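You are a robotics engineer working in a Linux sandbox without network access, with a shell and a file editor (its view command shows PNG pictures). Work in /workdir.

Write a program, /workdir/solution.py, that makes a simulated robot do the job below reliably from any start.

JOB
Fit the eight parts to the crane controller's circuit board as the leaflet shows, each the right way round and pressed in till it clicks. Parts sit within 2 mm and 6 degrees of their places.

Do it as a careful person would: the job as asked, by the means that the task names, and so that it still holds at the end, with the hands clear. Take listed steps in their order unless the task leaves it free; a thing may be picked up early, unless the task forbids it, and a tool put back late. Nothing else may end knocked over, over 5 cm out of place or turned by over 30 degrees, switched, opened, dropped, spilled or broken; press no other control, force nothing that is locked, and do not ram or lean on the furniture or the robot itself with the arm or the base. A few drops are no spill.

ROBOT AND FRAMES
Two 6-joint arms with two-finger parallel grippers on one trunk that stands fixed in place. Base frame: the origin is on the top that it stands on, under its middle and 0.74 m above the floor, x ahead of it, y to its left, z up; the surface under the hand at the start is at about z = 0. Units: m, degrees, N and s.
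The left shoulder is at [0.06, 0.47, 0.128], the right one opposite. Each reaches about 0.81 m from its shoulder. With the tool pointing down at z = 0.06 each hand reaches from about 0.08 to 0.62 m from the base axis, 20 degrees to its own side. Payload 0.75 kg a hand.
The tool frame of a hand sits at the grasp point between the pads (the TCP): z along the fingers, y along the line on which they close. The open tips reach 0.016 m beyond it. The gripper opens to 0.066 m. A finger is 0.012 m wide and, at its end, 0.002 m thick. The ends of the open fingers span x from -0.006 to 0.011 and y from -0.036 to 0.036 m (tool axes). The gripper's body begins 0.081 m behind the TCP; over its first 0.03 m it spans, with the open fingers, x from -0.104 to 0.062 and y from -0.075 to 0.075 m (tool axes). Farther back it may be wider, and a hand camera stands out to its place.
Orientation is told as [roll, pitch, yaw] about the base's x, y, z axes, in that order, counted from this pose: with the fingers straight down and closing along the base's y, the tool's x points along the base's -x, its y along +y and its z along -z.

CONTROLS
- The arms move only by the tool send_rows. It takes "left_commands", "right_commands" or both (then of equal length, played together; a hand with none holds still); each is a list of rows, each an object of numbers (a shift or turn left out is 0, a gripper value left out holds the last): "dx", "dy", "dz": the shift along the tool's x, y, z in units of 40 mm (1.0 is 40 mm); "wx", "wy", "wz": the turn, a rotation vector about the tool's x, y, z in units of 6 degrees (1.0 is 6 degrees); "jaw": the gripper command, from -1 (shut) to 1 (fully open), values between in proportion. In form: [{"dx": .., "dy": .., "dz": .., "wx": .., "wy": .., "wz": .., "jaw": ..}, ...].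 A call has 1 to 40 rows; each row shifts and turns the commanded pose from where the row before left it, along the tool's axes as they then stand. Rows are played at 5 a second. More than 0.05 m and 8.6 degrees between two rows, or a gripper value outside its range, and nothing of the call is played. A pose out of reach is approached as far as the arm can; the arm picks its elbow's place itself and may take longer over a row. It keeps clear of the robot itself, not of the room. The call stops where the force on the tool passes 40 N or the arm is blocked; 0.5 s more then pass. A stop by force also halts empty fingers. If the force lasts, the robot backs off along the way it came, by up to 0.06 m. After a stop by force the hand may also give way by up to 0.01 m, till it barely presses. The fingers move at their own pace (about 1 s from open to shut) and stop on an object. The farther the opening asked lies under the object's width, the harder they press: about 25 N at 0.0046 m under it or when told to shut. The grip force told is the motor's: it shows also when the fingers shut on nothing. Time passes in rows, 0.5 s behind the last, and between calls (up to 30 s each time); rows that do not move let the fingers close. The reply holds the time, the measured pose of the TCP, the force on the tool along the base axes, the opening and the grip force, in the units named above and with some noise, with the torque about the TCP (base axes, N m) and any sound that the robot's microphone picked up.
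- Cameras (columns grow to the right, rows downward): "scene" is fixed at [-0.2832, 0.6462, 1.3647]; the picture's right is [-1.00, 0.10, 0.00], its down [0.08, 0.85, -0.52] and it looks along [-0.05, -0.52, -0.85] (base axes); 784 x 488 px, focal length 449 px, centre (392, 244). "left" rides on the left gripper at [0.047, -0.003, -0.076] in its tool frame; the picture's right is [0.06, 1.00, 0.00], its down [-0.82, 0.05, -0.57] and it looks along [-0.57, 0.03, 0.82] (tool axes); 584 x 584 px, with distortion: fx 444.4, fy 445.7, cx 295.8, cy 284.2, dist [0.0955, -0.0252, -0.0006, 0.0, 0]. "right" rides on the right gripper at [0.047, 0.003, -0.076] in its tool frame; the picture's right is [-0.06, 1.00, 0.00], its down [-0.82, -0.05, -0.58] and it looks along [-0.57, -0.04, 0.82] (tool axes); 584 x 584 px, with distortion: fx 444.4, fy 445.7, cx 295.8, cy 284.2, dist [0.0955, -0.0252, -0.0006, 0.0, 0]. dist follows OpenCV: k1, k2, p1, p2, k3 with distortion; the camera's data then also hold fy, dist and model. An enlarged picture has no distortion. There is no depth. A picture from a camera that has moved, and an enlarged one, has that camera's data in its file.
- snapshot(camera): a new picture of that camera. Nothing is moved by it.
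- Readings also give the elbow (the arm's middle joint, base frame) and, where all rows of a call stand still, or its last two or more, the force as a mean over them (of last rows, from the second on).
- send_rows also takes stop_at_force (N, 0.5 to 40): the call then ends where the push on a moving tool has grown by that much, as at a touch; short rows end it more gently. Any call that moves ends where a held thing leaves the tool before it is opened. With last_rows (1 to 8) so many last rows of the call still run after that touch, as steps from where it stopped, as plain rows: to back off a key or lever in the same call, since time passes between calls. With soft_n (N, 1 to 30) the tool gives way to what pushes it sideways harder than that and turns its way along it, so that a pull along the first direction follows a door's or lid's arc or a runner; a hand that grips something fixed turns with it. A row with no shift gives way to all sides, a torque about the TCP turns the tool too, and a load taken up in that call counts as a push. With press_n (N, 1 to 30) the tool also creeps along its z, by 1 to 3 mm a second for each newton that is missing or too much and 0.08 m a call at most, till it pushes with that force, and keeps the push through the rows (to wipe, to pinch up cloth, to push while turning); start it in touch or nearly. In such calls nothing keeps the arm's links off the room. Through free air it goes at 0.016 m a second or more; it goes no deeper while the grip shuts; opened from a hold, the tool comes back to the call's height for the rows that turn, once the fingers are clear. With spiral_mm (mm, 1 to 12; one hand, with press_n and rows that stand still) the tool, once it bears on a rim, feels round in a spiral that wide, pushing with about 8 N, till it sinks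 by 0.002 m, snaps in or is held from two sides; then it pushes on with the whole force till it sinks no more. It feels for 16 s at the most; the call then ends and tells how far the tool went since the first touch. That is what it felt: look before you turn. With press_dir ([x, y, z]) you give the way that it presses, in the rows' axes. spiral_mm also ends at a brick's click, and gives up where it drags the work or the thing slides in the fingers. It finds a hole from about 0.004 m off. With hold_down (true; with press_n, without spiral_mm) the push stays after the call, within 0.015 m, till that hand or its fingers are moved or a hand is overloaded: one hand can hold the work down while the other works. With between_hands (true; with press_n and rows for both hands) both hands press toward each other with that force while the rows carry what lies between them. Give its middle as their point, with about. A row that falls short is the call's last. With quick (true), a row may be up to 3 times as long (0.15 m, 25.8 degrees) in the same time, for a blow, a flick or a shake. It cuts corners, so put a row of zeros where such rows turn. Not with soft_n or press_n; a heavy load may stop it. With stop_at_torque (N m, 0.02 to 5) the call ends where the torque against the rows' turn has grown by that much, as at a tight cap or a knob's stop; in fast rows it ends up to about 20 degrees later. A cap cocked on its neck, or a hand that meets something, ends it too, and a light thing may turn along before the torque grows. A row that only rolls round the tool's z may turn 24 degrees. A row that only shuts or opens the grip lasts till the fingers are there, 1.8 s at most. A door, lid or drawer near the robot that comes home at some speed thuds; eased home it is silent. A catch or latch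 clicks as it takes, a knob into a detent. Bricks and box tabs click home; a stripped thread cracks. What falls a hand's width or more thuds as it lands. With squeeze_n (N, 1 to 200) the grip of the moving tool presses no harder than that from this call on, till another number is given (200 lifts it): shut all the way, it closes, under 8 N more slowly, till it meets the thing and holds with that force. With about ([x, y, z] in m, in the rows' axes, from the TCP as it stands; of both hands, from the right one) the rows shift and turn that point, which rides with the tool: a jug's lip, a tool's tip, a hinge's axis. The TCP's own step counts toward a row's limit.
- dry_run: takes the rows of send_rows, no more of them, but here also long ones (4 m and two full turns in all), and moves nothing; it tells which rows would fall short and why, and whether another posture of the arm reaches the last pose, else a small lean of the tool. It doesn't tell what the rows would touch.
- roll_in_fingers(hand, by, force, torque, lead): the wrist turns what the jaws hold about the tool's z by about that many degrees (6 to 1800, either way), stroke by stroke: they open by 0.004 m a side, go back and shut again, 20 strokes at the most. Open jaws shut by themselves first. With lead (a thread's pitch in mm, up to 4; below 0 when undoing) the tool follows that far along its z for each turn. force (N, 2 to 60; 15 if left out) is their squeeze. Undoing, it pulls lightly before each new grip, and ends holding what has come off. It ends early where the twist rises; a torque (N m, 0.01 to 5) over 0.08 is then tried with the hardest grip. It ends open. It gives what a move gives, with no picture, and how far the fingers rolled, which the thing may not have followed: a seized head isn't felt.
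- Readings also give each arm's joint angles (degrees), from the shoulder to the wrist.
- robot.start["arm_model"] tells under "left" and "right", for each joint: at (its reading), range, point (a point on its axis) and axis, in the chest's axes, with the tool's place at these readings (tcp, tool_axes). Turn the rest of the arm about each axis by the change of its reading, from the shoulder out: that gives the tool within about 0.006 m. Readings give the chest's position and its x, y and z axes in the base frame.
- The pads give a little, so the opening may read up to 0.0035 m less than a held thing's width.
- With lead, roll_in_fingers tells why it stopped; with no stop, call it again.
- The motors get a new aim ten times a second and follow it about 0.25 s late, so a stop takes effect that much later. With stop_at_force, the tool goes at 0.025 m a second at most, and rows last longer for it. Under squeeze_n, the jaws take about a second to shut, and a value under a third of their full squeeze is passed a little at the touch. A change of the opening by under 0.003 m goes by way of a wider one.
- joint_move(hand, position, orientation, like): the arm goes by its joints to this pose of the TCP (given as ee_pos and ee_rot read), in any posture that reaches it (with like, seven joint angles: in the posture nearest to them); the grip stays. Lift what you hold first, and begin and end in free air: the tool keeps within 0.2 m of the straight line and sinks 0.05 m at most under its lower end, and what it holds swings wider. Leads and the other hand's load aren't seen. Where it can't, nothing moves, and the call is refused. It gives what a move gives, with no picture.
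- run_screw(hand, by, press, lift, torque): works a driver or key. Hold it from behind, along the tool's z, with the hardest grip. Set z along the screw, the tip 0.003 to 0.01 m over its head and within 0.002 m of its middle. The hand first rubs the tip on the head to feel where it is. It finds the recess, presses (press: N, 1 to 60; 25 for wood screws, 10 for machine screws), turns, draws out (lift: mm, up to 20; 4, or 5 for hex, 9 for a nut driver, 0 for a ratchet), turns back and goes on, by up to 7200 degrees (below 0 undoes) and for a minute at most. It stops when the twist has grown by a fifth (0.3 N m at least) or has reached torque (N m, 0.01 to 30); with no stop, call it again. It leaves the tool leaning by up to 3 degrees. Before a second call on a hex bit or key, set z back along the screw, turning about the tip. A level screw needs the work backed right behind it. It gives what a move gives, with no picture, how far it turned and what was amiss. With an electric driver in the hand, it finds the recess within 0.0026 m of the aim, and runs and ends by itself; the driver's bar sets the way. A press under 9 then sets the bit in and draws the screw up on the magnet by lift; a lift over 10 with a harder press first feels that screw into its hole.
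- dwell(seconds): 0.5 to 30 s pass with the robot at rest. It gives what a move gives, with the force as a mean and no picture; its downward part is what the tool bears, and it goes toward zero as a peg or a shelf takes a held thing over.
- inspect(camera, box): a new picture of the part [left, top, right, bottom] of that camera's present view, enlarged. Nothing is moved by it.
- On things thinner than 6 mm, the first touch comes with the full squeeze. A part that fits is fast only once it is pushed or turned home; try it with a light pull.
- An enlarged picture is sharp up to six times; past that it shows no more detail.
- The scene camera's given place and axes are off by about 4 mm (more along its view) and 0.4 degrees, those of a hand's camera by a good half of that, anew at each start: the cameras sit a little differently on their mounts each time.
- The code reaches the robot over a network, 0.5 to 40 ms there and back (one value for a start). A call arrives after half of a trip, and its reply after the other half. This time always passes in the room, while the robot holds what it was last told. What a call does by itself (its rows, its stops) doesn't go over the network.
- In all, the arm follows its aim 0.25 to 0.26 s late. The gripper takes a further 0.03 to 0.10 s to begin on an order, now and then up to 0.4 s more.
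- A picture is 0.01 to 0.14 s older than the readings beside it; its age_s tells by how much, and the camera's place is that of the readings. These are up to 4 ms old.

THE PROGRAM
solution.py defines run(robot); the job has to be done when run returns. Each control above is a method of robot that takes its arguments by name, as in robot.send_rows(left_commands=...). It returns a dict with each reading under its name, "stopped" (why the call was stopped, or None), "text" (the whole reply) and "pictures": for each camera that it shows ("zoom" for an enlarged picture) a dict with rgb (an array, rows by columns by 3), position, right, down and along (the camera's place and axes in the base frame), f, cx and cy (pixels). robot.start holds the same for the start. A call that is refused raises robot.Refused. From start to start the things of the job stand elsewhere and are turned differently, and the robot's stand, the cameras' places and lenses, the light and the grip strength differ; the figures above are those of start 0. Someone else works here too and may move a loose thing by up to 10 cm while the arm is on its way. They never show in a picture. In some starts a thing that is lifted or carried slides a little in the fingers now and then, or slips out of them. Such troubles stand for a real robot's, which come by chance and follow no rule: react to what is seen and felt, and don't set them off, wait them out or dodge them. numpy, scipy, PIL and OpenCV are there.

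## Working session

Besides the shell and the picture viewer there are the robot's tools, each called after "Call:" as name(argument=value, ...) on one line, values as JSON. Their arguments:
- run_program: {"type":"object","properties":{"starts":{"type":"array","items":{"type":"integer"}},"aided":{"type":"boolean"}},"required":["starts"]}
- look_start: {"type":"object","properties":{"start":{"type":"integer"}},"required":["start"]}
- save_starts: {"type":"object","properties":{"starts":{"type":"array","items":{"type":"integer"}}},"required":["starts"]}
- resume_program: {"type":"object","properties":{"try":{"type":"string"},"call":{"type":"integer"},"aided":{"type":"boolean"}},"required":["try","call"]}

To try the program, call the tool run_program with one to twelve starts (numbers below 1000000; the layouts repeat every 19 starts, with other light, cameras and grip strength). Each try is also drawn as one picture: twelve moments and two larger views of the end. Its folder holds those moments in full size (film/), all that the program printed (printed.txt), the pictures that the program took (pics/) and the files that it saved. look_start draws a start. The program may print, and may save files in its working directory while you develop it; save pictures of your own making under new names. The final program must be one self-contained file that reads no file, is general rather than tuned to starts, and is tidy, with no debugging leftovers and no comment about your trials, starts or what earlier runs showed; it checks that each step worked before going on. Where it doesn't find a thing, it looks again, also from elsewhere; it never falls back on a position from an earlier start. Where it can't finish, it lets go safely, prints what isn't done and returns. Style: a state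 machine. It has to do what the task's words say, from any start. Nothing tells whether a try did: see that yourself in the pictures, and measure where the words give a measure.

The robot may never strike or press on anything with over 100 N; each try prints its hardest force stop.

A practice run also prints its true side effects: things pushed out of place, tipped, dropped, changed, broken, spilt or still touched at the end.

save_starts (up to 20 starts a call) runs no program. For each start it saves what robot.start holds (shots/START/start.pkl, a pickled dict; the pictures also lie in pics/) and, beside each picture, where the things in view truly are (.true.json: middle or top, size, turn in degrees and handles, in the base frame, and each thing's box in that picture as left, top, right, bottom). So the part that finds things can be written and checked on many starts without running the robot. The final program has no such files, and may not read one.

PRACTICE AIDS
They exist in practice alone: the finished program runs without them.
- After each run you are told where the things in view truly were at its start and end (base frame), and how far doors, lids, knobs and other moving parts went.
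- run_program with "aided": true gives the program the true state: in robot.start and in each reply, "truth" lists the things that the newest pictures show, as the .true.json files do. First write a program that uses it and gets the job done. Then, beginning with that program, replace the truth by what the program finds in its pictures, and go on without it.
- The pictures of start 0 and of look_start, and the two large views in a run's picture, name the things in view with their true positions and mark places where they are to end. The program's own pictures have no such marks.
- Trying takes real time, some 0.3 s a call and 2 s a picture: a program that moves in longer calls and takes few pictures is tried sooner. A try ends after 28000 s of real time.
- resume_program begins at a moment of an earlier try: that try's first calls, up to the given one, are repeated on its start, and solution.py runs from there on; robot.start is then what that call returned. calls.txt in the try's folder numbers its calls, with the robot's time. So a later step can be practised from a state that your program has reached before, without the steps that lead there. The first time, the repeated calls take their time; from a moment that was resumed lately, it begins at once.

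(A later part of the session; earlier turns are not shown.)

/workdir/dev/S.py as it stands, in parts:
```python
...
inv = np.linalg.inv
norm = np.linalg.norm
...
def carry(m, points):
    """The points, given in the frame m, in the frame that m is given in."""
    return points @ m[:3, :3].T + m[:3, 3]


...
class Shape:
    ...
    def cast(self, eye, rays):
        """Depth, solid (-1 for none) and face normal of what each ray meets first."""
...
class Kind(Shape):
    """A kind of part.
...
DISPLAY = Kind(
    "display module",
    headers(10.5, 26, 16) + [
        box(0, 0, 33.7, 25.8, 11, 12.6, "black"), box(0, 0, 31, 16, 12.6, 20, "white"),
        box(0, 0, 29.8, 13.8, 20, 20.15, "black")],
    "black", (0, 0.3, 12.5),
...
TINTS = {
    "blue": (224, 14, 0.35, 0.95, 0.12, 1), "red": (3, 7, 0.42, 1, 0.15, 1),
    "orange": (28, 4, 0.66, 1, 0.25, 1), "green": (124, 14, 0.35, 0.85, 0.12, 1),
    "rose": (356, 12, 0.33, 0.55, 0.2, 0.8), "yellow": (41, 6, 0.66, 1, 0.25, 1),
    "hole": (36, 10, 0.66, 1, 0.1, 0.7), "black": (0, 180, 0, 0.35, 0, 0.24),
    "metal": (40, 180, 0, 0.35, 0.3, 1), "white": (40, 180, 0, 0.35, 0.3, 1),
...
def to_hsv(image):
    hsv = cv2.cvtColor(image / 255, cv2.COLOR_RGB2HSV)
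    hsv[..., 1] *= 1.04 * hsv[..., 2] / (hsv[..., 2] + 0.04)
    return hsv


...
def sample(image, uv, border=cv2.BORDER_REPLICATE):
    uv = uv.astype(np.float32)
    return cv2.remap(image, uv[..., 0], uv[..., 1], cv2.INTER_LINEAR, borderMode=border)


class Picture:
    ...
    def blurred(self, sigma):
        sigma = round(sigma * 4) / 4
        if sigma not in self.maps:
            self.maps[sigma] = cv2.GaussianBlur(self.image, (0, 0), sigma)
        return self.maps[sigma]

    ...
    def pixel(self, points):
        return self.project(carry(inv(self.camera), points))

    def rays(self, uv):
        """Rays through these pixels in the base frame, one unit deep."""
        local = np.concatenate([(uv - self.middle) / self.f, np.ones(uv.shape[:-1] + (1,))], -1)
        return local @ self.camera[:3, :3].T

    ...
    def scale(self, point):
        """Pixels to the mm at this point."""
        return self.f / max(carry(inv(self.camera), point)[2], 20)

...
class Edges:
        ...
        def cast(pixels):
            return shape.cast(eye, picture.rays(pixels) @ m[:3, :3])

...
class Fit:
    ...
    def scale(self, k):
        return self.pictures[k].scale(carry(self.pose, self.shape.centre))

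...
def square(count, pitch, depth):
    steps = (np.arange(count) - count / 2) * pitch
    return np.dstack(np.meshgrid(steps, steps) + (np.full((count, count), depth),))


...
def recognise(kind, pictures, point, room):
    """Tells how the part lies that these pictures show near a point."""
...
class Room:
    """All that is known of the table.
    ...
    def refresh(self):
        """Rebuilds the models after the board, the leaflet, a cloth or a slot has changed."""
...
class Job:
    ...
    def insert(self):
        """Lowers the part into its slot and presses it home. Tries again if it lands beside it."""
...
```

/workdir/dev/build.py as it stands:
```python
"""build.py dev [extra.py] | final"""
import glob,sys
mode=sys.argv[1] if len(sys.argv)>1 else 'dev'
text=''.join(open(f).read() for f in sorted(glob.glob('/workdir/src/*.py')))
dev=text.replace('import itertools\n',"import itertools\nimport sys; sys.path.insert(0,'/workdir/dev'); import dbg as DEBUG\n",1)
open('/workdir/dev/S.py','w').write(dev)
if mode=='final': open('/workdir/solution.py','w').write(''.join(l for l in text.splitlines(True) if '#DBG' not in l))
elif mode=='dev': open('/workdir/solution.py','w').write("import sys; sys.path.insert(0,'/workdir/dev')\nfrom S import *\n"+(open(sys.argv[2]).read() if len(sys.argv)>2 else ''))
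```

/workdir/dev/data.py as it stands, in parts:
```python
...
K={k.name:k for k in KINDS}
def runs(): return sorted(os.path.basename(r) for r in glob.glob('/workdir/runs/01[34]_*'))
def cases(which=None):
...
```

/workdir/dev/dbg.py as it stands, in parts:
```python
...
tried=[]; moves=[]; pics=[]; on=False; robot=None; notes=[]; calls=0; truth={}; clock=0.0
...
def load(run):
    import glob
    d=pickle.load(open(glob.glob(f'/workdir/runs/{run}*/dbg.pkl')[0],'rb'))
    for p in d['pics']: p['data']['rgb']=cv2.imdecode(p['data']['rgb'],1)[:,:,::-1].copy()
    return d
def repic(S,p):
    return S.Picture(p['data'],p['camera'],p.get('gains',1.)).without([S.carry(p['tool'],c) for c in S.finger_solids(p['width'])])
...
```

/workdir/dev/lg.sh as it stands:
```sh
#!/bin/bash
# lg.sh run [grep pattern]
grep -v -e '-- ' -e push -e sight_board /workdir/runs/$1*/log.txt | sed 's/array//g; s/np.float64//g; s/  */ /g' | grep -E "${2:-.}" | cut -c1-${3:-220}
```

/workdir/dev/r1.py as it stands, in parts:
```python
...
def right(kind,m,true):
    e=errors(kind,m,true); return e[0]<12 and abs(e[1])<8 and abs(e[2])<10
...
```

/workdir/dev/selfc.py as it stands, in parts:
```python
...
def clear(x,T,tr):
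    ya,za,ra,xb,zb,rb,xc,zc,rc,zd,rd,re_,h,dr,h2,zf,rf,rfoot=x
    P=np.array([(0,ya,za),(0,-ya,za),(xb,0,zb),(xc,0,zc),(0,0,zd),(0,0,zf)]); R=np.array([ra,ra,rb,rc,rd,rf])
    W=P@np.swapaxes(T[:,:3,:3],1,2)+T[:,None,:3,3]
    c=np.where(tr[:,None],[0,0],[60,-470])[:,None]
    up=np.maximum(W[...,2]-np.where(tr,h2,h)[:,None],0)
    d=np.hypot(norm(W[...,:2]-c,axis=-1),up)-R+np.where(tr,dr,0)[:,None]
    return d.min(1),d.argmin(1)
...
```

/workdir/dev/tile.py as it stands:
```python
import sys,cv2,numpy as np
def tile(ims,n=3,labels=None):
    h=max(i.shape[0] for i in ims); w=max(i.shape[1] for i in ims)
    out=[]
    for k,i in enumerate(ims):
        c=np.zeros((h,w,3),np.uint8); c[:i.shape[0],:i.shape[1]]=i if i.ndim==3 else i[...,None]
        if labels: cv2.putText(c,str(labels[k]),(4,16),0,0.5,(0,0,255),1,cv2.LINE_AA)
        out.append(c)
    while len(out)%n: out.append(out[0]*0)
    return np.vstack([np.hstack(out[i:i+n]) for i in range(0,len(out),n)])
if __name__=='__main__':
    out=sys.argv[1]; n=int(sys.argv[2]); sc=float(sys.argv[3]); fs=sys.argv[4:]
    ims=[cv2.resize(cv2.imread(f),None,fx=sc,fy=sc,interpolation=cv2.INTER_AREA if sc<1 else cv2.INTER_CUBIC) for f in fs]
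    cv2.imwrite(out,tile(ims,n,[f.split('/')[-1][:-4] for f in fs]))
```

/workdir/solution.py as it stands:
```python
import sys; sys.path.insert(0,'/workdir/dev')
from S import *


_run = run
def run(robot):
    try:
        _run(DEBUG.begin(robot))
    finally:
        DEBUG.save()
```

View /tmp/o.png

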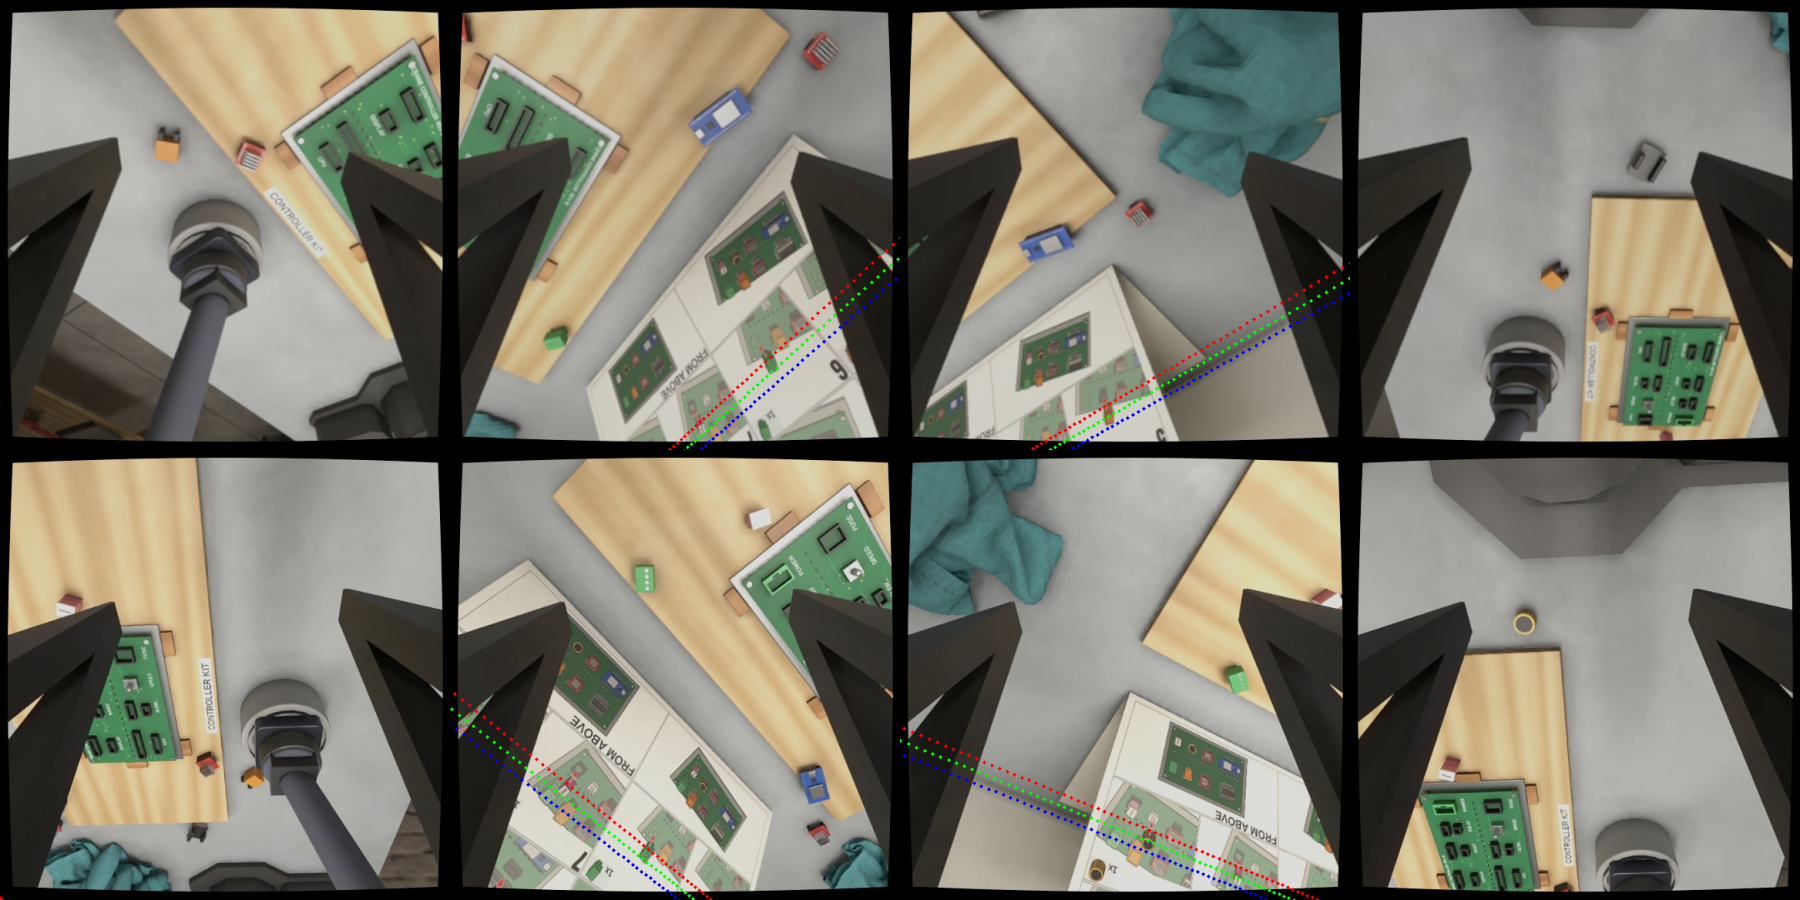

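```bash
cd /workdir; cat dev/data.py dev/rr.sh dev/r4.py; cat dev/s1.py; cat dev/t4.py
```

```text
"""the close-up data set"""
import sys; sys.path.insert(0,'/workdir/dev')
import dbg,S,glob,pickle,os
from S import *
K={k.name:k for k in KINDS}
def runs(): return sorted(os.path.basename(r) for r in glob.glob('/workdir/runs/01[34]_*'))
def cases(which=None):
    for r in runs():
        if which and not any(r.endswith('start%d'%w) for w in which): continue
        d=dbg.load(r); room=Room(); n=next(n for n in d['notes'] if n['tag']=='room')
        room.board,room.leaflet,room.cloths=n['board'],n['leaflet'],n['cloths']; room.refresh()
        for n in d['notes']:
            if n['tag']=='views':
                kind=K[n['true']['name']]
                yield dict(id=r[9:]+n['name'][:3]+n['name'][-1],kind=kind,room=room,pics=[dbg.repic(S,d['pics'][i]) for i in n['pics']],point=n['point'],true=n['true'])

def crop(pic,point,radius):
    u=pic.pixel(point); r=radius*pic.scale(point); lo=np.maximum(u-r,0).astype(int); hi=(u+r).astype(int)
    pic.image=pic.image[lo[1]:hi[1],lo[0]:hi[0]].copy(); pic.free=pic.free[lo[1]:hi[1],lo[0]:hi[0]].copy(); pic.middle=pic.middle-lo; pic.maps={}
    pic.free[[0,-1]]=0; pic.free[:,[0,-1]]=0
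    return pic
#!/bin/bash
# rr.sh nviews filter settings...
cd /workdir; python dev/build.py lib
(timeout 560 python dev/r1.py 0 2 "$@" > /tmp/a0.txt 2>&1 & timeout 560 python dev/r1.py 1 2 "$@" > /tmp/a1.txt 2>&1; wait); cat /tmp/a0.txt /tmp/a1.txt > /tmp/a.txt; grep -c ok /tmp/a.txt; grep -v ok /tmp/a.txt
grep ok /tmp/a.txt | awk '{for(i=1;i<=NF;i++) if($i=="lead" && $(i+1)<15 || $i=="q" && $(i+1)<.5) {print; break}}'
"""depth bias of single views"""
import os; os.environ['OMP_NUM_THREADS']=os.environ['OPENBLAS_NUM_THREADS']='1'
import sys; sys.path.insert(0,'/workdir/dev')
from data import *
from r1 import errors
cv2.setNumThreads(1)
R={o['id']:o for k in (0,1) for o in pickle.load(open('/tmp/r1_%d.pkl'%k,'rb'))}
out={}
for c in cases(range(19,33)):
    kind=c['kind']
    if c['id'] not in R or len(c['pics'])<3: continue
    m=R[c['id']]['pose']; e=errors(kind,m,c['true'])
    if e[0]>12 or abs(e[1])>8 or abs(e[2])>20: continue
    S3=[relocate(kind,p,m,(2,2,3,8,8,8)) for p in c['pics']]
    C=np.array([carry(s.pose,kind.centre) for s in S3]); E=np.array([p.camera[:3,3] for p in c['pics']]); r=unit(C-E)
    A=np.eye(3)-r[:,:,None]*r[:,None]; x=np.linalg.solve(A.sum(0),(A@E[...,None]).sum(0))[:,0]
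    out.setdefault(kind.name,[]).append([(((C-x)*r).sum(1)/norm(C-E,axis=1)*100).mean(),C[:,2].mean()-c['true']['centre'][2]*1000,x[2]-c['true']['centre'][2]*1000,np.mean([s.quality for s in S3])])
for k,v in out.items(): print(k,len(v),np.median(v,0),np.std(v,0))
import sys; sys.path.insert(0,'/workdir/dev')
import dbg,time,glob
from S import *
import S
K={k.name:k for k in KINDS}
ims=[]
for run in sys.argv[1:]:
    d=dbg.load(run)
    B=[n for n in d['notes'] if n['tag']=='board'][12]['pose']; B=pose(spin(heading(B[:3,0])*Z),[*B[:2,3],BOARD_HEIGHT])
    room=Room(); room.board=B; room.refresh()
    P=[d['pics'][n['pic']] for n in d['notes'] if n['tag']=='survey'][:8]
    for side in('left','right'):
        g=white_balance([dbg.repic(S,dict(p,gains=1.)) for p in P if p['side']==side])
        for p in P:
            if p['side']==side: p['gains']=g
    views=[dbg.repic(S,p) for p in P]
    truth={}
    for p in P:
        for t in p['truth'] or []: truth[(t['name'],tuple(t['centre']))]=t
    off=B[:3,3]-np.array([t for t in truth.values() if t['name'].startswith('controller')][0]['centre'])*1000; off[2]=0
    room.leaflet=find_leaflet(views,B); L=[t for t in truth.values() if 'leaflet' in t['name']][0]
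    print(run,'leaflet',None if room.leaflet is None else ((carry(room.leaflet,96.5*X)-off-np.array(L['centre'])*1000)[:2],round(heading(room.leaflet[:3,0])-L['yaw']-90,1)),end=' ')
    room.cloths=find_cloths(views,room); room.refresh(); t0=time.time(); things=find_things(views,room); print(round(time.time()-t0,1))
    T=[t for t in truth.values() if t['name'] in K]; out=[]
    for th in things[:14]:
        e=[norm((np.array(t['centre'])*1000+off-th.point)[:2]) for t in T]; t=T[np.argmin(e)]
        out.append('%s %.2f '%(th.kind.colour,th.merit)+(('%.0f'%min(e) if K[t['name']] is th.kind else '!%s %.0f'%(K[t['name']].colour,min(e))) if min(e)<20 else 'FALSE'))
    print('   ',' | '.join(out))
    sh,me,grid,vw=dbg.maps; im=np.dstack([sh[1],me[1]*4,vw/5]); im=(np.clip(im,0,1)*255).astype(np.uint8); im=cv2.resize(im,None,fx=2,fy=2)
    for th in things[:14]: cv2.putText(im,th.kind.colour[:3],(int((th.point[0]+20)/1.25),int((th.point[1]+480)/1.25)),0,.4,(255,255,255))
    ims.append(im)
cv2.imwrite('/tmp/o.png',np.hstack(ims))
import sys; sys.path.insert(0,'/workdir/dev')
import pickle,time,dbg,json,glob
from S import *
K={k.name:k for k in KINDS}; rng=np.random.default_rng(int(sys.argv[1]) if len(sys.argv)>1 else 0)
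class R: pass
for s in range(19):
    r=R(); r.start=pickle.load(open(f'shots/{s}/start.pkl','rb')); arms=[Arm(r,h) for h in('left','right')]
    th={}
    for f in glob.glob(f'shots/{s}/pics/*.true.json'):
        d=json.load(open(f))
        for t in (d if isinstance(d,list) else d['things']): th[(t['name'],tuple(t['centre']))]=t
    room=Room()
    for t in th.values():
        c=np.array(t['centre'])*1000
        if t['name'].startswith('controller'): room.board=pose(spin(-90*Z),[c[0],c[1],BOARD_HEIGHT])
        elif 'leaflet' in t['name']: room.leaflet=pose(spin((t['yaw']+90)*Z),c*[1,1,0])@shift(-96.5*X)
        elif 'corners' in t:
            foot=np.array(t['corners'])[:,:2]*1000; top=foot+unit(foot.mean(0)-foot)*45
            room.cloths.append(np.vstack([np.c_[xy,np.full(4,z)] for xy,z in((foot,0),(foot,25),(top,135))]))
        elif t['name'] in K:
            k=K[t['name']]; rests=[x for x in outlines_of(k).rests if abs(angle(x[2],Z)-t['tilt'])<5] or [spin(t['tilt']*X)]
            rot=spin(t['yaw']*Z)@rests[rng.integers(len(rests))]; m=pose(rot,c-rot@k.centre); m[2,3]+=t['foot_top_z'][0]*1000-carry(m,k.hull)[:,2].min()
            room.things.append(Thing(k,c,1,m))
    room.refresh(); out=[]; t0=time.time()
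    for slot in room.slots:
        g=next((x for x in room.things if x.kind is slot.kind),None)
        if g is not None:
            txt=slot.kind.name[:3]+'%d:'%angle(g.pose[:3,2],Z)
            for n in range(5):
                p=choose_plan(room,arms,g,slot)
                if p is None: txt+='NONE'; break
                if p.fits: txt+=p.arm.side[0].upper(); break
                txt+='%s%d(%d>%d~%d)'%(p.arm.side[0],angle(p.resting[:3,2],Z),angle((p.start@p.grasp)[:3,2],-Z),angle((p.goal@p.grasp)[:3,2],-Z),angle(p.goal[2,:3],p.resting[2,:3])); g.settle(p.resting)
            out.append(txt); room.things.remove(g)
        slot.filled=True; room.refresh()
    print(s,' '.join(out),'%.0fs'%(time.time()-t0),flush=True)
```

```bash
cd /workdir; cat dev/r1.py; cat > /tmp/d1.py <<'E'
import os; os.environ['OMP_NUM_THREADS']=os.environ['OPENBLAS_NUM_THREADS']='1'
import sys; sys.path.insert(0,'/workdir/dev')
from data import *
from tile import tile
R={o['id']:o for k in (0,1) for o in pickle.load(open('/tmp/r1_%d.pkl'%k,'rb'))}
ims=[];lab=[]
def stats(pic,m,name):
    kind=DISPLAY; c=carry(m,kind.centre); sc=pic.scale(c); uv=square(60,kind.radius/28,0)[...,:2]*sc+pic.pixel(c)
    hit=kind.cast(carry(inv(m),pic.camera[:3,3]),pic.rays(uv.reshape(-1,2))@m[:3,:3])[1].reshape(60,60)
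    val=sample(to_hsv(pic.blurred(1.))[...,2],uv); out=[]
    for k in (0,2,3,4,-1):
        mk=cv2.erode((hit==k).astype(np.uint8),np.ones((3,3)))>0
        out.append('%.2f'%np.median(val[mk]) if mk.sum()>8 else ' -- ')
    im=sample(pic.image,square(120,kind.radius/50,0)[...,:2]*sc+pic.pixel(c)); ims.append(np.clip(im[:,:,::-1],0,255).astype(np.uint8)); lab.append(name)
    return ' '.join(out)
for c in cases():
    if c['kind'] is DISPLAY and c['id'] in R:
        print(c['id'],c['true']['tilt'],' | '.join(stats(p,R[c['id']]['pose'],c['id'][:2]) for p in c['pics']))
d=dbg.load('017_start8')
for n in d['notes']:
    if n['tag']=='examine' and abs(n['point'][1]-250)<20 and n['kinds'][0][0]=='d':
        m=[k for k in d['notes'] if k['tag']=='part' and k['call']==n['call']][0]['pose']
        print('8',' | '.join(stats(dbg.repic(S,d['pics'][i]),m,'8') for i in n['pics']))
cv2.imwrite('/tmp/o.png',tile(ims,12,lab))
E
timeout 300 python /tmp/d1.py
```

```text
"""recognise over the data set: r1.py part nparts nviews [filter] [PAR settings]"""
import os; os.environ['OMP_NUM_THREADS']=os.environ['OPENBLAS_NUM_THREADS']='1'
import sys,time; sys.path.insert(0,'/workdir/dev')
from data import *
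cv2.setNumThreads(1)
def errors(kind,m,true):
    c=carry(m,kind.centre)-np.array(true['centre'])*1000
    tilt=angle(m[:3,2],Z)-true['tilt']; yaw=wrap(heading(m[:3,0])-true['yaw'])
    if kind.twins==2: yaw=wrap(2*yaw)/2
    if kind.twins==0 or abs(m[2,0])>.9: yaw=0
    return norm(c),tilt,yaw
def right(kind,m,true):
    e=errors(kind,m,true); return e[0]<12 and abs(e[1])<8 and abs(e[2])<10
if __name__=='__main__':
    part,parts,nv=map(int,sys.argv[1:4]); filt=sys.argv[4] if len(sys.argv)>4 else 'True'
    for a in sys.argv[5:]: exec('PAR.'+a)
    out=[]
    for i,c in enumerate(cases([19+k for k in range(19) if k%parts==part])):
        kind=c['kind']; id=c['id']; tilt=c['true']['tilt']
        if not eval(filt) or len(c['pics'])<2: continue
        outlines_of(kind); dbg.tried.clear(); t=time.time()
        s=recognise(kind,c['pics'][:nv],c['point'],c['room'])
        ok=right(kind,s.pose,c['true']); ranks=[j for j,x in enumerate(dbg.tried) if right(kind,x[0][1],c['true'])]
        print(id,'ok ' if ok else 'BAD','tilt',tilt,'err',np.round(errors(kind,s.pose,c['true']),1),'merit %.0f lead %.0f q %.2f'%(s.merit,s.lead,s.quality),ranks,'%.1fs'%(time.time()-t),flush=True)
        out.append(dict(id=id,pose=s.pose,ok=ok,tried=[(x[0],x[1],x[2],x[3],[x[4].seen_in(k) for k in range(len(x[4].pictures))],right(kind,x[0][1],c['true'])) for x in dbg.tried]))
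    pickle.dump(out,open('/tmp/r1_%d.pkl'%part,'wb'))
19dise 0  --  0.14 0.57 0.15 0.51 |  --  0.15 0.31 0.17 0.53 | 0.14 0.13 0.31 0.11 0.47
20dise 0 0.32 0.61 0.60  --  0.41 | 0.50  --  0.66  --  0.58 | 0.40 0.42 0.39 0.37 0.42
21dise 180 0.09 0.27  --   --  0.51 | 0.10 0.25  --   --  0.40 | 0.13 0.11  --   --  0.32
22dise 6 0.59 0.13 0.43 0.19 0.47 | 0.13 0.15 0.49 0.14 0.39 |  --  0.16  --  0.16 0.38
23dise 0  --  0.19 0.30 0.25 0.52 |  --  0.15 0.30 0.23 0.55 |  --  0.20 0.32 0.26 0.52
24dise 0 0.10 0.15 0.38 0.16 0.42 | 0.17 0.15 0.44 0.15 0.36 |  --  0.15 0.24 0.14 0.31
25dise 0 0.10 0.25 0.31 0.19 0.52 |  --  0.31 0.45 0.27 0.64 |  --  0.20 0.48 0.18 0.51
27dise 180 0.18 0.15 0.34  --  0.59 | 0.05 0.18  --   --  0.51 | 0.11 0.19  --   --  0.35
28dise 101 0.08  --  0.33  --  0.57 | 0.13 0.11 0.66  --  0.41 | 0.34 0.11 0.69 0.09 0.38
26dise 180 0.05 0.20 0.30  --  0.59 | 0.05 0.35  --   --  0.51 | 0.11 0.12  --   --  0.42
29dise 180 0.10 0.12  --   --  0.36 | 0.06 0.11  --   --  0.35 | 0.10 0.14  --   --  0.33
30dise 0  --  0.16 0.43 0.17 0.58 | 0.10 0.12 0.46 0.17 0.49 |  --  0.16 0.25 0.16 0.54
31dise 0 0.17 0.21 0.45 0.26 0.75 | 0.18 0.11 0.48 0.15 0.50 |  --  0.27 0.28 0.20 0.57
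32dise 0 0.12 0.14 0.39 0.17 0.47 |  --  0.14 0.31 0.14 0.39 | 0.07 0.14 0.22 0.16 0.42
33dise 135 0.03 0.10  --   --  0.34 | 0.10 0.19  --   --  0.33 | 0.03 0.09  --   --  0.41
34dise 0 0.20 0.18 0.45 0.19 0.60 | 0.12 0.27 0.30 0.21 0.64 |  --  0.27 0.43 0.18 0.48
35dise 0 0.08 0.20 0.43 0.23 0.76 |  --  0.30 0.47 0.22 0.56 |  --  0.13 0.39 0.11 0.41
36dise 5  --  0.10 0.38 0.10 0.36 | 0.64 0.13 0.51 0.20 0.51 |  --  0.12 0.35 0.13 0.41
37dise 0  --  0.30 0.34 0.27 0.67 | 0.10 0.15 0.35 0.17 0.49 |  --  0.16 0.37 0.17 0.57
8 0.13 0.30  --   --  0.64 | 0.24 0.38  --   --  0.56
```

View /tmp/o.png

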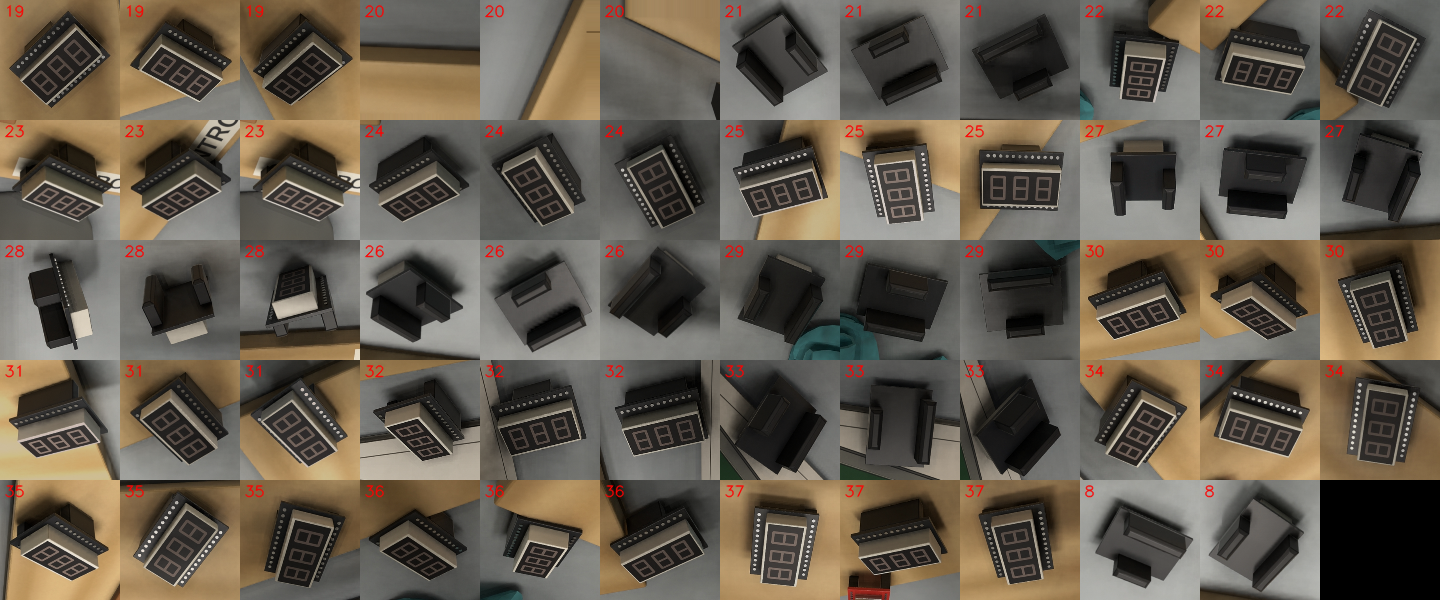

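```bash
cd /workdir; cat > dev/d2.py <<'E'
"""display recognition over both data sets"""
import os; os.environ['OMP_NUM_THREADS']=os.environ['OPENBLAS_NUM_THREADS']='1'
import sys; sys.path.insert(0,'/workdir/dev')
from data import *
from r1 import errors,right
cv2.setNumThreads(1)
def examined(pattern,want):
    for r in sorted(os.path.basename(r) for r in glob.glob('/workdir/runs/'+pattern)):
        if not os.path.exists(f'/workdir/runs/{r}/dbg.pkl'): continue
        d=dbg.load(r)
        for n in d['notes']:
            if n['tag']=='examine' and len(n['pics'])==2 and want(n):
                room=Room(); room.board=n['board']; room.refresh()
                T=[t for t in d['pics'][n['pics'][-1]]['truth'] or [] if t['name'] in K and norm(np.array(t['centre'])*1000-n['point'])<25]
                yield dict(id=r[1:3]+'/'+r[9:]+'/%d'%n['call'],kinds=[K[k] for k in n['kinds']],room=room,pics=[dbg.repic(S,d['pics'][i]) for i in n['pics']],point=n['point'],true=T[0] if T else None)
if __name__=='__main__':
    if not os.path.exists('/tmp/disp.pkl'):
        C=[c for c in cases() if c['kind'] is DISPLAY]+list(examined('01[67]_*',lambda n:n['kinds'][0][0]=='d'))
        for c in C:
            c.pop('kind',0); c.pop('kinds',0); c['board']=c.pop('room').board; c['pics']=c['pics'][:2]
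            for p in c['pics']: p.image=p.image.astype(np.float16); p.maps={}
        pickle.dump(C,open('/tmp/disp.pkl','wb'))
    exec(sys.argv[1]); out=[]
    for c in pickle.load(open('/tmp/disp.pkl','rb')):
        for p in c['pics']: p.image=p.image.astype(np.float32)
        room=Room(); room.board=c['board']; room.refresh(); dbg.tried.clear()
        s=recognise(S.DISPLAY,c['pics'],c['point'],room); t=c['true']
        tag='FALSE' if t is None or t['name'][0]!='d' or c['id'][:2]=='20' else ('ok' if right(DISPLAY,s.pose,t) else 'BAD')+str(t['tilt'])
        out.append('%s %s %.0f/%.0f/%.2f'%(c['id'],tag,s.merit,s.lead,s.quality)); c.clear()
    print(' | '.join(o for o in out if 'ok0' not in o)); v=np.array([[float(x) for x in o.split()[-1].split('/')] for o in out if 'ok0' in o]); print('upright',len(v),v.min(0),np.median(v,0))
E
python dev/build.py lib
cat > /tmp/var.py <<'E'
def variant(top,marked):
    TINTS['slate']=(0,180,0,0.35,0,top)
    sol=list(DISPLAY.solids); sol[2]=(sol[2][0],'slate')
    k=Kind(DISPLAY.name,sol,'black',DISPLAY.weight,DISPLAY.holds,DISPLAY.grips)
    if not marked: k.marked.remove('slate')
    S.DISPLAY=k
E
time timeout 550 python dev/d2.py "pass"
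(timeout 400 python dev/d2.py "exec(open('/tmp/var.py').read()); variant(.40,True)" > /tmp/v1.txt 2>&1 & timeout 400 python dev/d2.py "exec(open('/tmp/var.py').read()); variant(.40,False)" > /tmp/v2.txt 2>&1; wait); cat /tmp/v1.txt /tmp/v2.txt
```

```text
20dise FALSE -27/10/0.31 | 21dise ok180 313/102/0.78 | 22dise BAD6 522/2/0.80 | 27dise ok180 379/126/0.87 | 28dise ok101 378/104/0.79 | 26dise ok180 212/88/0.62 | 29dise ok180 344/117/0.67 | 33dise ok135 277/148/0.63 | 36dise ok5 488/12/0.79 | 17/14/69 ok135 259/103/0.61 | 17/14/158 ok101 491/81/0.78 | 17/3/76 ok6 509/17/0.76 | 17/3/158 ok180 346/112/0.83 | 17/3/184 ok124 378/102/0.87 | 17/7/72 ok180 117/42/0.46 | 17/7/120 ok124 327/85/0.84 | 17/8/56 FALSE 86/12/0.24 | 17/8/83 BAD180 67/5/0.40
upright 19 [434.    22.     0.76] [541.    33.     0.84]
20dise FALSE -19/37/0.23 | 21dise ok180 333/124/0.64 | 22dise ok6 526/7/0.77 | 27dise ok180 359/131/0.70 | 28dise ok101 375/103/0.70 | 26dise ok180 270/157/0.56 | 29dise ok180 334/171/0.59 | 33dise ok135 323/111/0.64 | 36dise ok5 486/7/0.71 | 17/14/69 ok135 328/119/0.64 | 17/14/158 ok101 495/91/0.72 | 17/3/76 ok6 573/17/0.76 | 17/3/158 ok180 351/115/0.67 | 17/3/184 ok124 400/115/0.71 | 17/7/72 ok180 241/134/0.51 | 17/7/120 ok124 348/88/0.68 | 17/8/56 FALSE 71/25/0.22 | 17/8/83 ok180 368/150/0.70
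upright 19 [443.    27.     0.69] [578.   39.    0.8]
20dise FALSE -118/29/0.22 | 21dise ok180 355/123/0.64 | 22dise ok6 558/4/0.78 | 27dise ok180 378/129/0.69 | 28dise ok101 391/103/0.68 | 26dise ok180 291/156/0.55 | 29dise ok180 354/181/0.60 | 33dise ok135 347/112/0.66 | 36dise ok5 510/6/0.67 | 17/14/69 ok135 351/117/0.67 | 17/14/158 ok101 523/91/0.75 | 17/3/76 ok6 613/18/0.82 | 17/3/158 ok180 371/120/0.60 | 17/3/184 ok124 423/116/0.61 | 17/7/72 ok180 347/148/0.72 | 17/7/120 ok124 367/89/0.53 | 17/8/56 FALSE 99/5/0.37 | 17/8/83 ok180 389/149/0.70
upright 19 [464.    27.     0.73] [605.    40.     0.82]
real	2m6.763s
user	2m5.100s
sys	0m1.029s
```

```bash
cd /workdir; cat > dev/mk_layouts.py <<'E'
import sys; sys.path.insert(0,'/workdir/dev')
from data import *
R={o['id']:o for k in (0,1) for o in pickle.load(open('/tmp/r1_%d.pkl'%k,'rb'))}
L={}
for r in runs():
    d=pickle.load(open(f'/workdir/runs/{r}/dbg.pkl','rb')); n=next(n for n in d['notes'] if n['tag']=='room'); s=int(r[9:])%19
    L[s]=dict(board=n['board'],leaflet=n['leaflet'],cloths=n['cloths'],parts=[])
    for n in d['notes']:
        if n['tag']=='views':
            id=r[9:]+n['name'][:3]+n['name'][-1]; o=R.get(id); L[s]['parts'].append((n['true']['name'],n['true'],o and o['pose'],o and o['ok']))
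pickle.dump(L,open('/workdir/dev/layouts.pkl','wb'))
for s in sorted(L):
    out=[]
    for name,t,m,ok in L[s]['parts']:
        c=np.array(t['centre'])*1000; dd=min(norm(c[:2]-[60,y]) for y in(-470,470))
        out.append('%s%d%s%s'%(name[:3],t['tilt'],'' if ok else '?',' !base%d'%dd if dd<190 else ' !pole%d'%norm(c[:2]) if norm(c[:2])<130 else ''))
    print(s,L[s]['board'][:2,3].round(),len(out),' '.join(out))
E
timeout 300 python dev/mk_layouts.py; dev/lg.sh 017_start7 'TROUBLE|plan|seen|reloc|grip|held' 200 | tail -32
```

```text
0 [296. -32.] 8 ter0 car0 rel90 spe180 dis0 pro0 mot0 mot180
1 [186. -37.] 8 rel0 ter0 spe90 pro180 car0 dis0? mot0 mot0
2 [237. -83.] 8 ter0 spe0 rel0 car0 pro0 dis180 mot0 mot0
3 [292. -34.] 8 ter0 spe0 rel0 car0 mot109 mot0 pro0 dis6
4 [194. -36.] 8 car0 rel0 !base160 ter0? spe0 mot0 dis0 !pole91 mot0 pro0
5 [193. -31.] 8 ter0 rel0 spe0 pro0 mot0 car0 mot0 dis0
6 [287. -84.] 8 rel90 !base162 ter0 mot0 spe0 car0 dis0 mot0 pro4
7 [186. -86.] 8 rel0 !base129 spe0 car0 ter0 !pole120 mot109 pro0 mot109 dis180
8 [185. -34.] 8 spe0 !base163 ter0 car0 mot0 !pole114 rel90 !pole121 pro0 mot0 dis180
9 [294. -32.] 8 car89? spe0 rel0 dis101 mot0 pro0 ter0 mot0
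10 [188. -34.] 8 rel0 !base180 car0 ter0 spe0 mot0 mot0 pro0 dis180
11 [188. -32.] 8 spe180 rel0 ter0 mot0 car0 pro0 mot0 dis0
12 [185. -86.] 8 rel0 !base147 spe0 ter0 pro0 car0 mot180 mot0 dis0
13 [289. -37.] 8 rel0 spe0 ter0 car0 pro0 dis0 mot0 mot0
14 [281. -34.] 8 car0 rel0 spe0 ter0? dis135 pro90 mot0 mot109
15 [189. -85.] 8 rel0 ter0 dis0 mot0 car0 !pole88 spe0 pro0 !pole119 mot109
16 [235. -34.] 8 ter0 rel0 spe0 dis0 car0 mot0 pro0 mot109
17 [290. -36.] 8 spe0 car0 rel0 ter0 pro40 mot180 mot0 dis5
18 [284. -37.] 8 rel0 spe0 ter0 pro40 mot109 car0 dis0 mot0
[374 661s] seen [('relay', 230, 19, 0.81)] (([ 114., -353., 12.]), -74, 0, 'low -1.4') TRUE ('relay', ([ 116., -353., 14.]), -75.0, 0)
[376 665s] seen [('relay', 237, 9, 0.77)] (([ 113., -353., 13.]), -75, 0, 'low -0.6') TRUE ('relay', ([ 116., -353., 14.]), -75.0, 0)
[378 678s] seen [('relay', 244, 13, 0.77)] (([ 113., -353., 13.]), -75, 0, 'low -0.5') TRUE ('relay', ([ 116., -353., 14.]), -75.0, 0)
[378 678s] TROUBLE there is no way to take the relay
[383 692s] seen [('relay', 220, 16, 0.79)] (([ 113., -353., 12.]), -74, 0, 'low -1.4') TRUE ('relay', ([ 116., -353., 14.]), -75.0, 0)
[385 696s] seen [('relay', 231, 10, 0.77)] (([ 114., -353., 13.]), -75, 0, 'low -0.6') TRUE ('relay', ([ 116., -353., 14.]), -75.0, 0)
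[387 707s] seen [('relay', 242, 11, 0.77)] (([ 113., -353., 13.]), -75, 0, 'low -0.5') TRUE ('relay', ([ 116., -353., 14.]), -75.0, 0)
[387 707s] TROUBLE there is no way to take the relay
[392 721s] seen [('relay', 235, 20, 0.81)] (([ 114., -354., 12.]), -74, 0, 'low -1.5') TRUE ('relay', ([ 116., -353., 14.]), -75.0, 0)
[394 726s] seen [('relay', 237, 10, 0.77)] (([ 114., -353., 13.]), -75, 0, 'low -0.6') TRUE ('relay', ([ 116., -353., 14.]), -75.0, 0)
[396 737s] seen [('relay', 238, 9, 0.75)] (([ 113., -353., 13.]), -75, 0, 'low -0.3') TRUE ('relay', ([ 116., -353., 14.]), -75.0, 0)
[396 737s] TROUBLE there is no way to take the relay
[401 752s] seen [('relay', 230, 18, 0.8)] (([ 114., -353., 12.]), -74, 0, 'low -1.5') TRUE ('relay', ([ 116., -353., 14.]), -75.0, 0)
[403 756s] seen [('relay', 236, 10, 0.77)] (([ 113., -353., 13.]), -75, 0, 'low -0.6') TRUE ('relay', ([ 116., -353., 14.]), -75.0, 0)
[405 768s] seen [('relay', 243, 12, 0.77)] (([ 113., -353., 13.]), -75, 0, 'low -0.6') TRUE ('relay', ([ 116., -353., 14.]), -75.0, 0)
[405 768s] TROUBLE there is no way to take the relay
[410 783s] seen [('relay', 235, 20, 0.81)] (([ 114., -354., 12.]), -74, 0, 'low -1.3') TRUE ('relay', ([ 116., -353., 14.]), -75.0, 0)
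[412 787s] seen [('relay', 241, 9, 0.78)] (([ 113., -353., 13.]), -75, 0, 'low -0.7') TRUE ('relay', ([ 116., -353., 14.]), -75.0, 0)
[414 798s] seen [('relay', 256, 12, 0.76)] (([ 113., -353., 13.]), -75, 0, 'low -0.3') TRUE ('relay', ([ 116., -353., 14.]), -75.0, 0)
[414 798s] TROUBLE there is no way to take the relay
[419 813s] seen [('relay', 236, 18, 0.81)] (([ 113., -354., 12.]), -74, 0, 'low -1.4') TRUE ('relay', ([ 116., -353., 14.]), -75.0, 0)
[421 817s] seen [('relay', 240, 10, 0.78)] (([ 113., -353., 13.]), -75, 0, 'low -0.9') TRUE ('relay', ([ 116., -353., 14.]), -75.0, 0)
[423 829s] seen [('relay', 242, 15, 0.75)] (([ 113., -353., 13.]), -74, 0, 'low -0.6') TRUE ('relay', ([ 116., -353., 14.]), -75.0, 0)
[423 829s] TROUBLE there is no way to take the relay
[428 843s] seen [('relay', 225, 19, 0.8)] (([ 114., -353., 12.]), -74, 0, 'low -1.3') TRUE ('relay', ([ 116., -353., 14.]), -75.0, 0)
[430 847s] seen [('relay', 231, 9, 0.77)] (([ 113., -353., 13.]), -75, 0, 'low -0.6') TRUE ('relay', ([ 116., -353., 14.]), -75.0, 0)
[432 858s] seen [('relay', 260, 12, 0.77)] (([ 113., -353., 13.]), -75, 0, 'low -0.5') TRUE ('relay', ([ 116., -353., 14.]), -75.0, 0)
[432 858s] TROUBLE there is no way to take the relay
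[437 872s] seen [('relay', 222, 16, 0.79)] (([ 114., -354., 12.]), -74, 0, 'low -1.3') TRUE ('relay', ([ 116., -353., 14.]), -75.0, 0)
[439 877s] seen [('relay', 231, 10, 0.77)] (([ 113., -353., 13.]), -75, 0, 'low -0.6') TRUE ('relay', ([ 116., -353., 14.]), -75.0, 0)
[441 889s] seen [('relay', 261, 13, 0.78)] (([ 113., -353., 13.]), -75, 0, 'low -0.6') TRUE ('relay', ([ 116., -353., 14.]), -75.0, 0)
[441 889s] TROUBLE there is no way to take the relay
```

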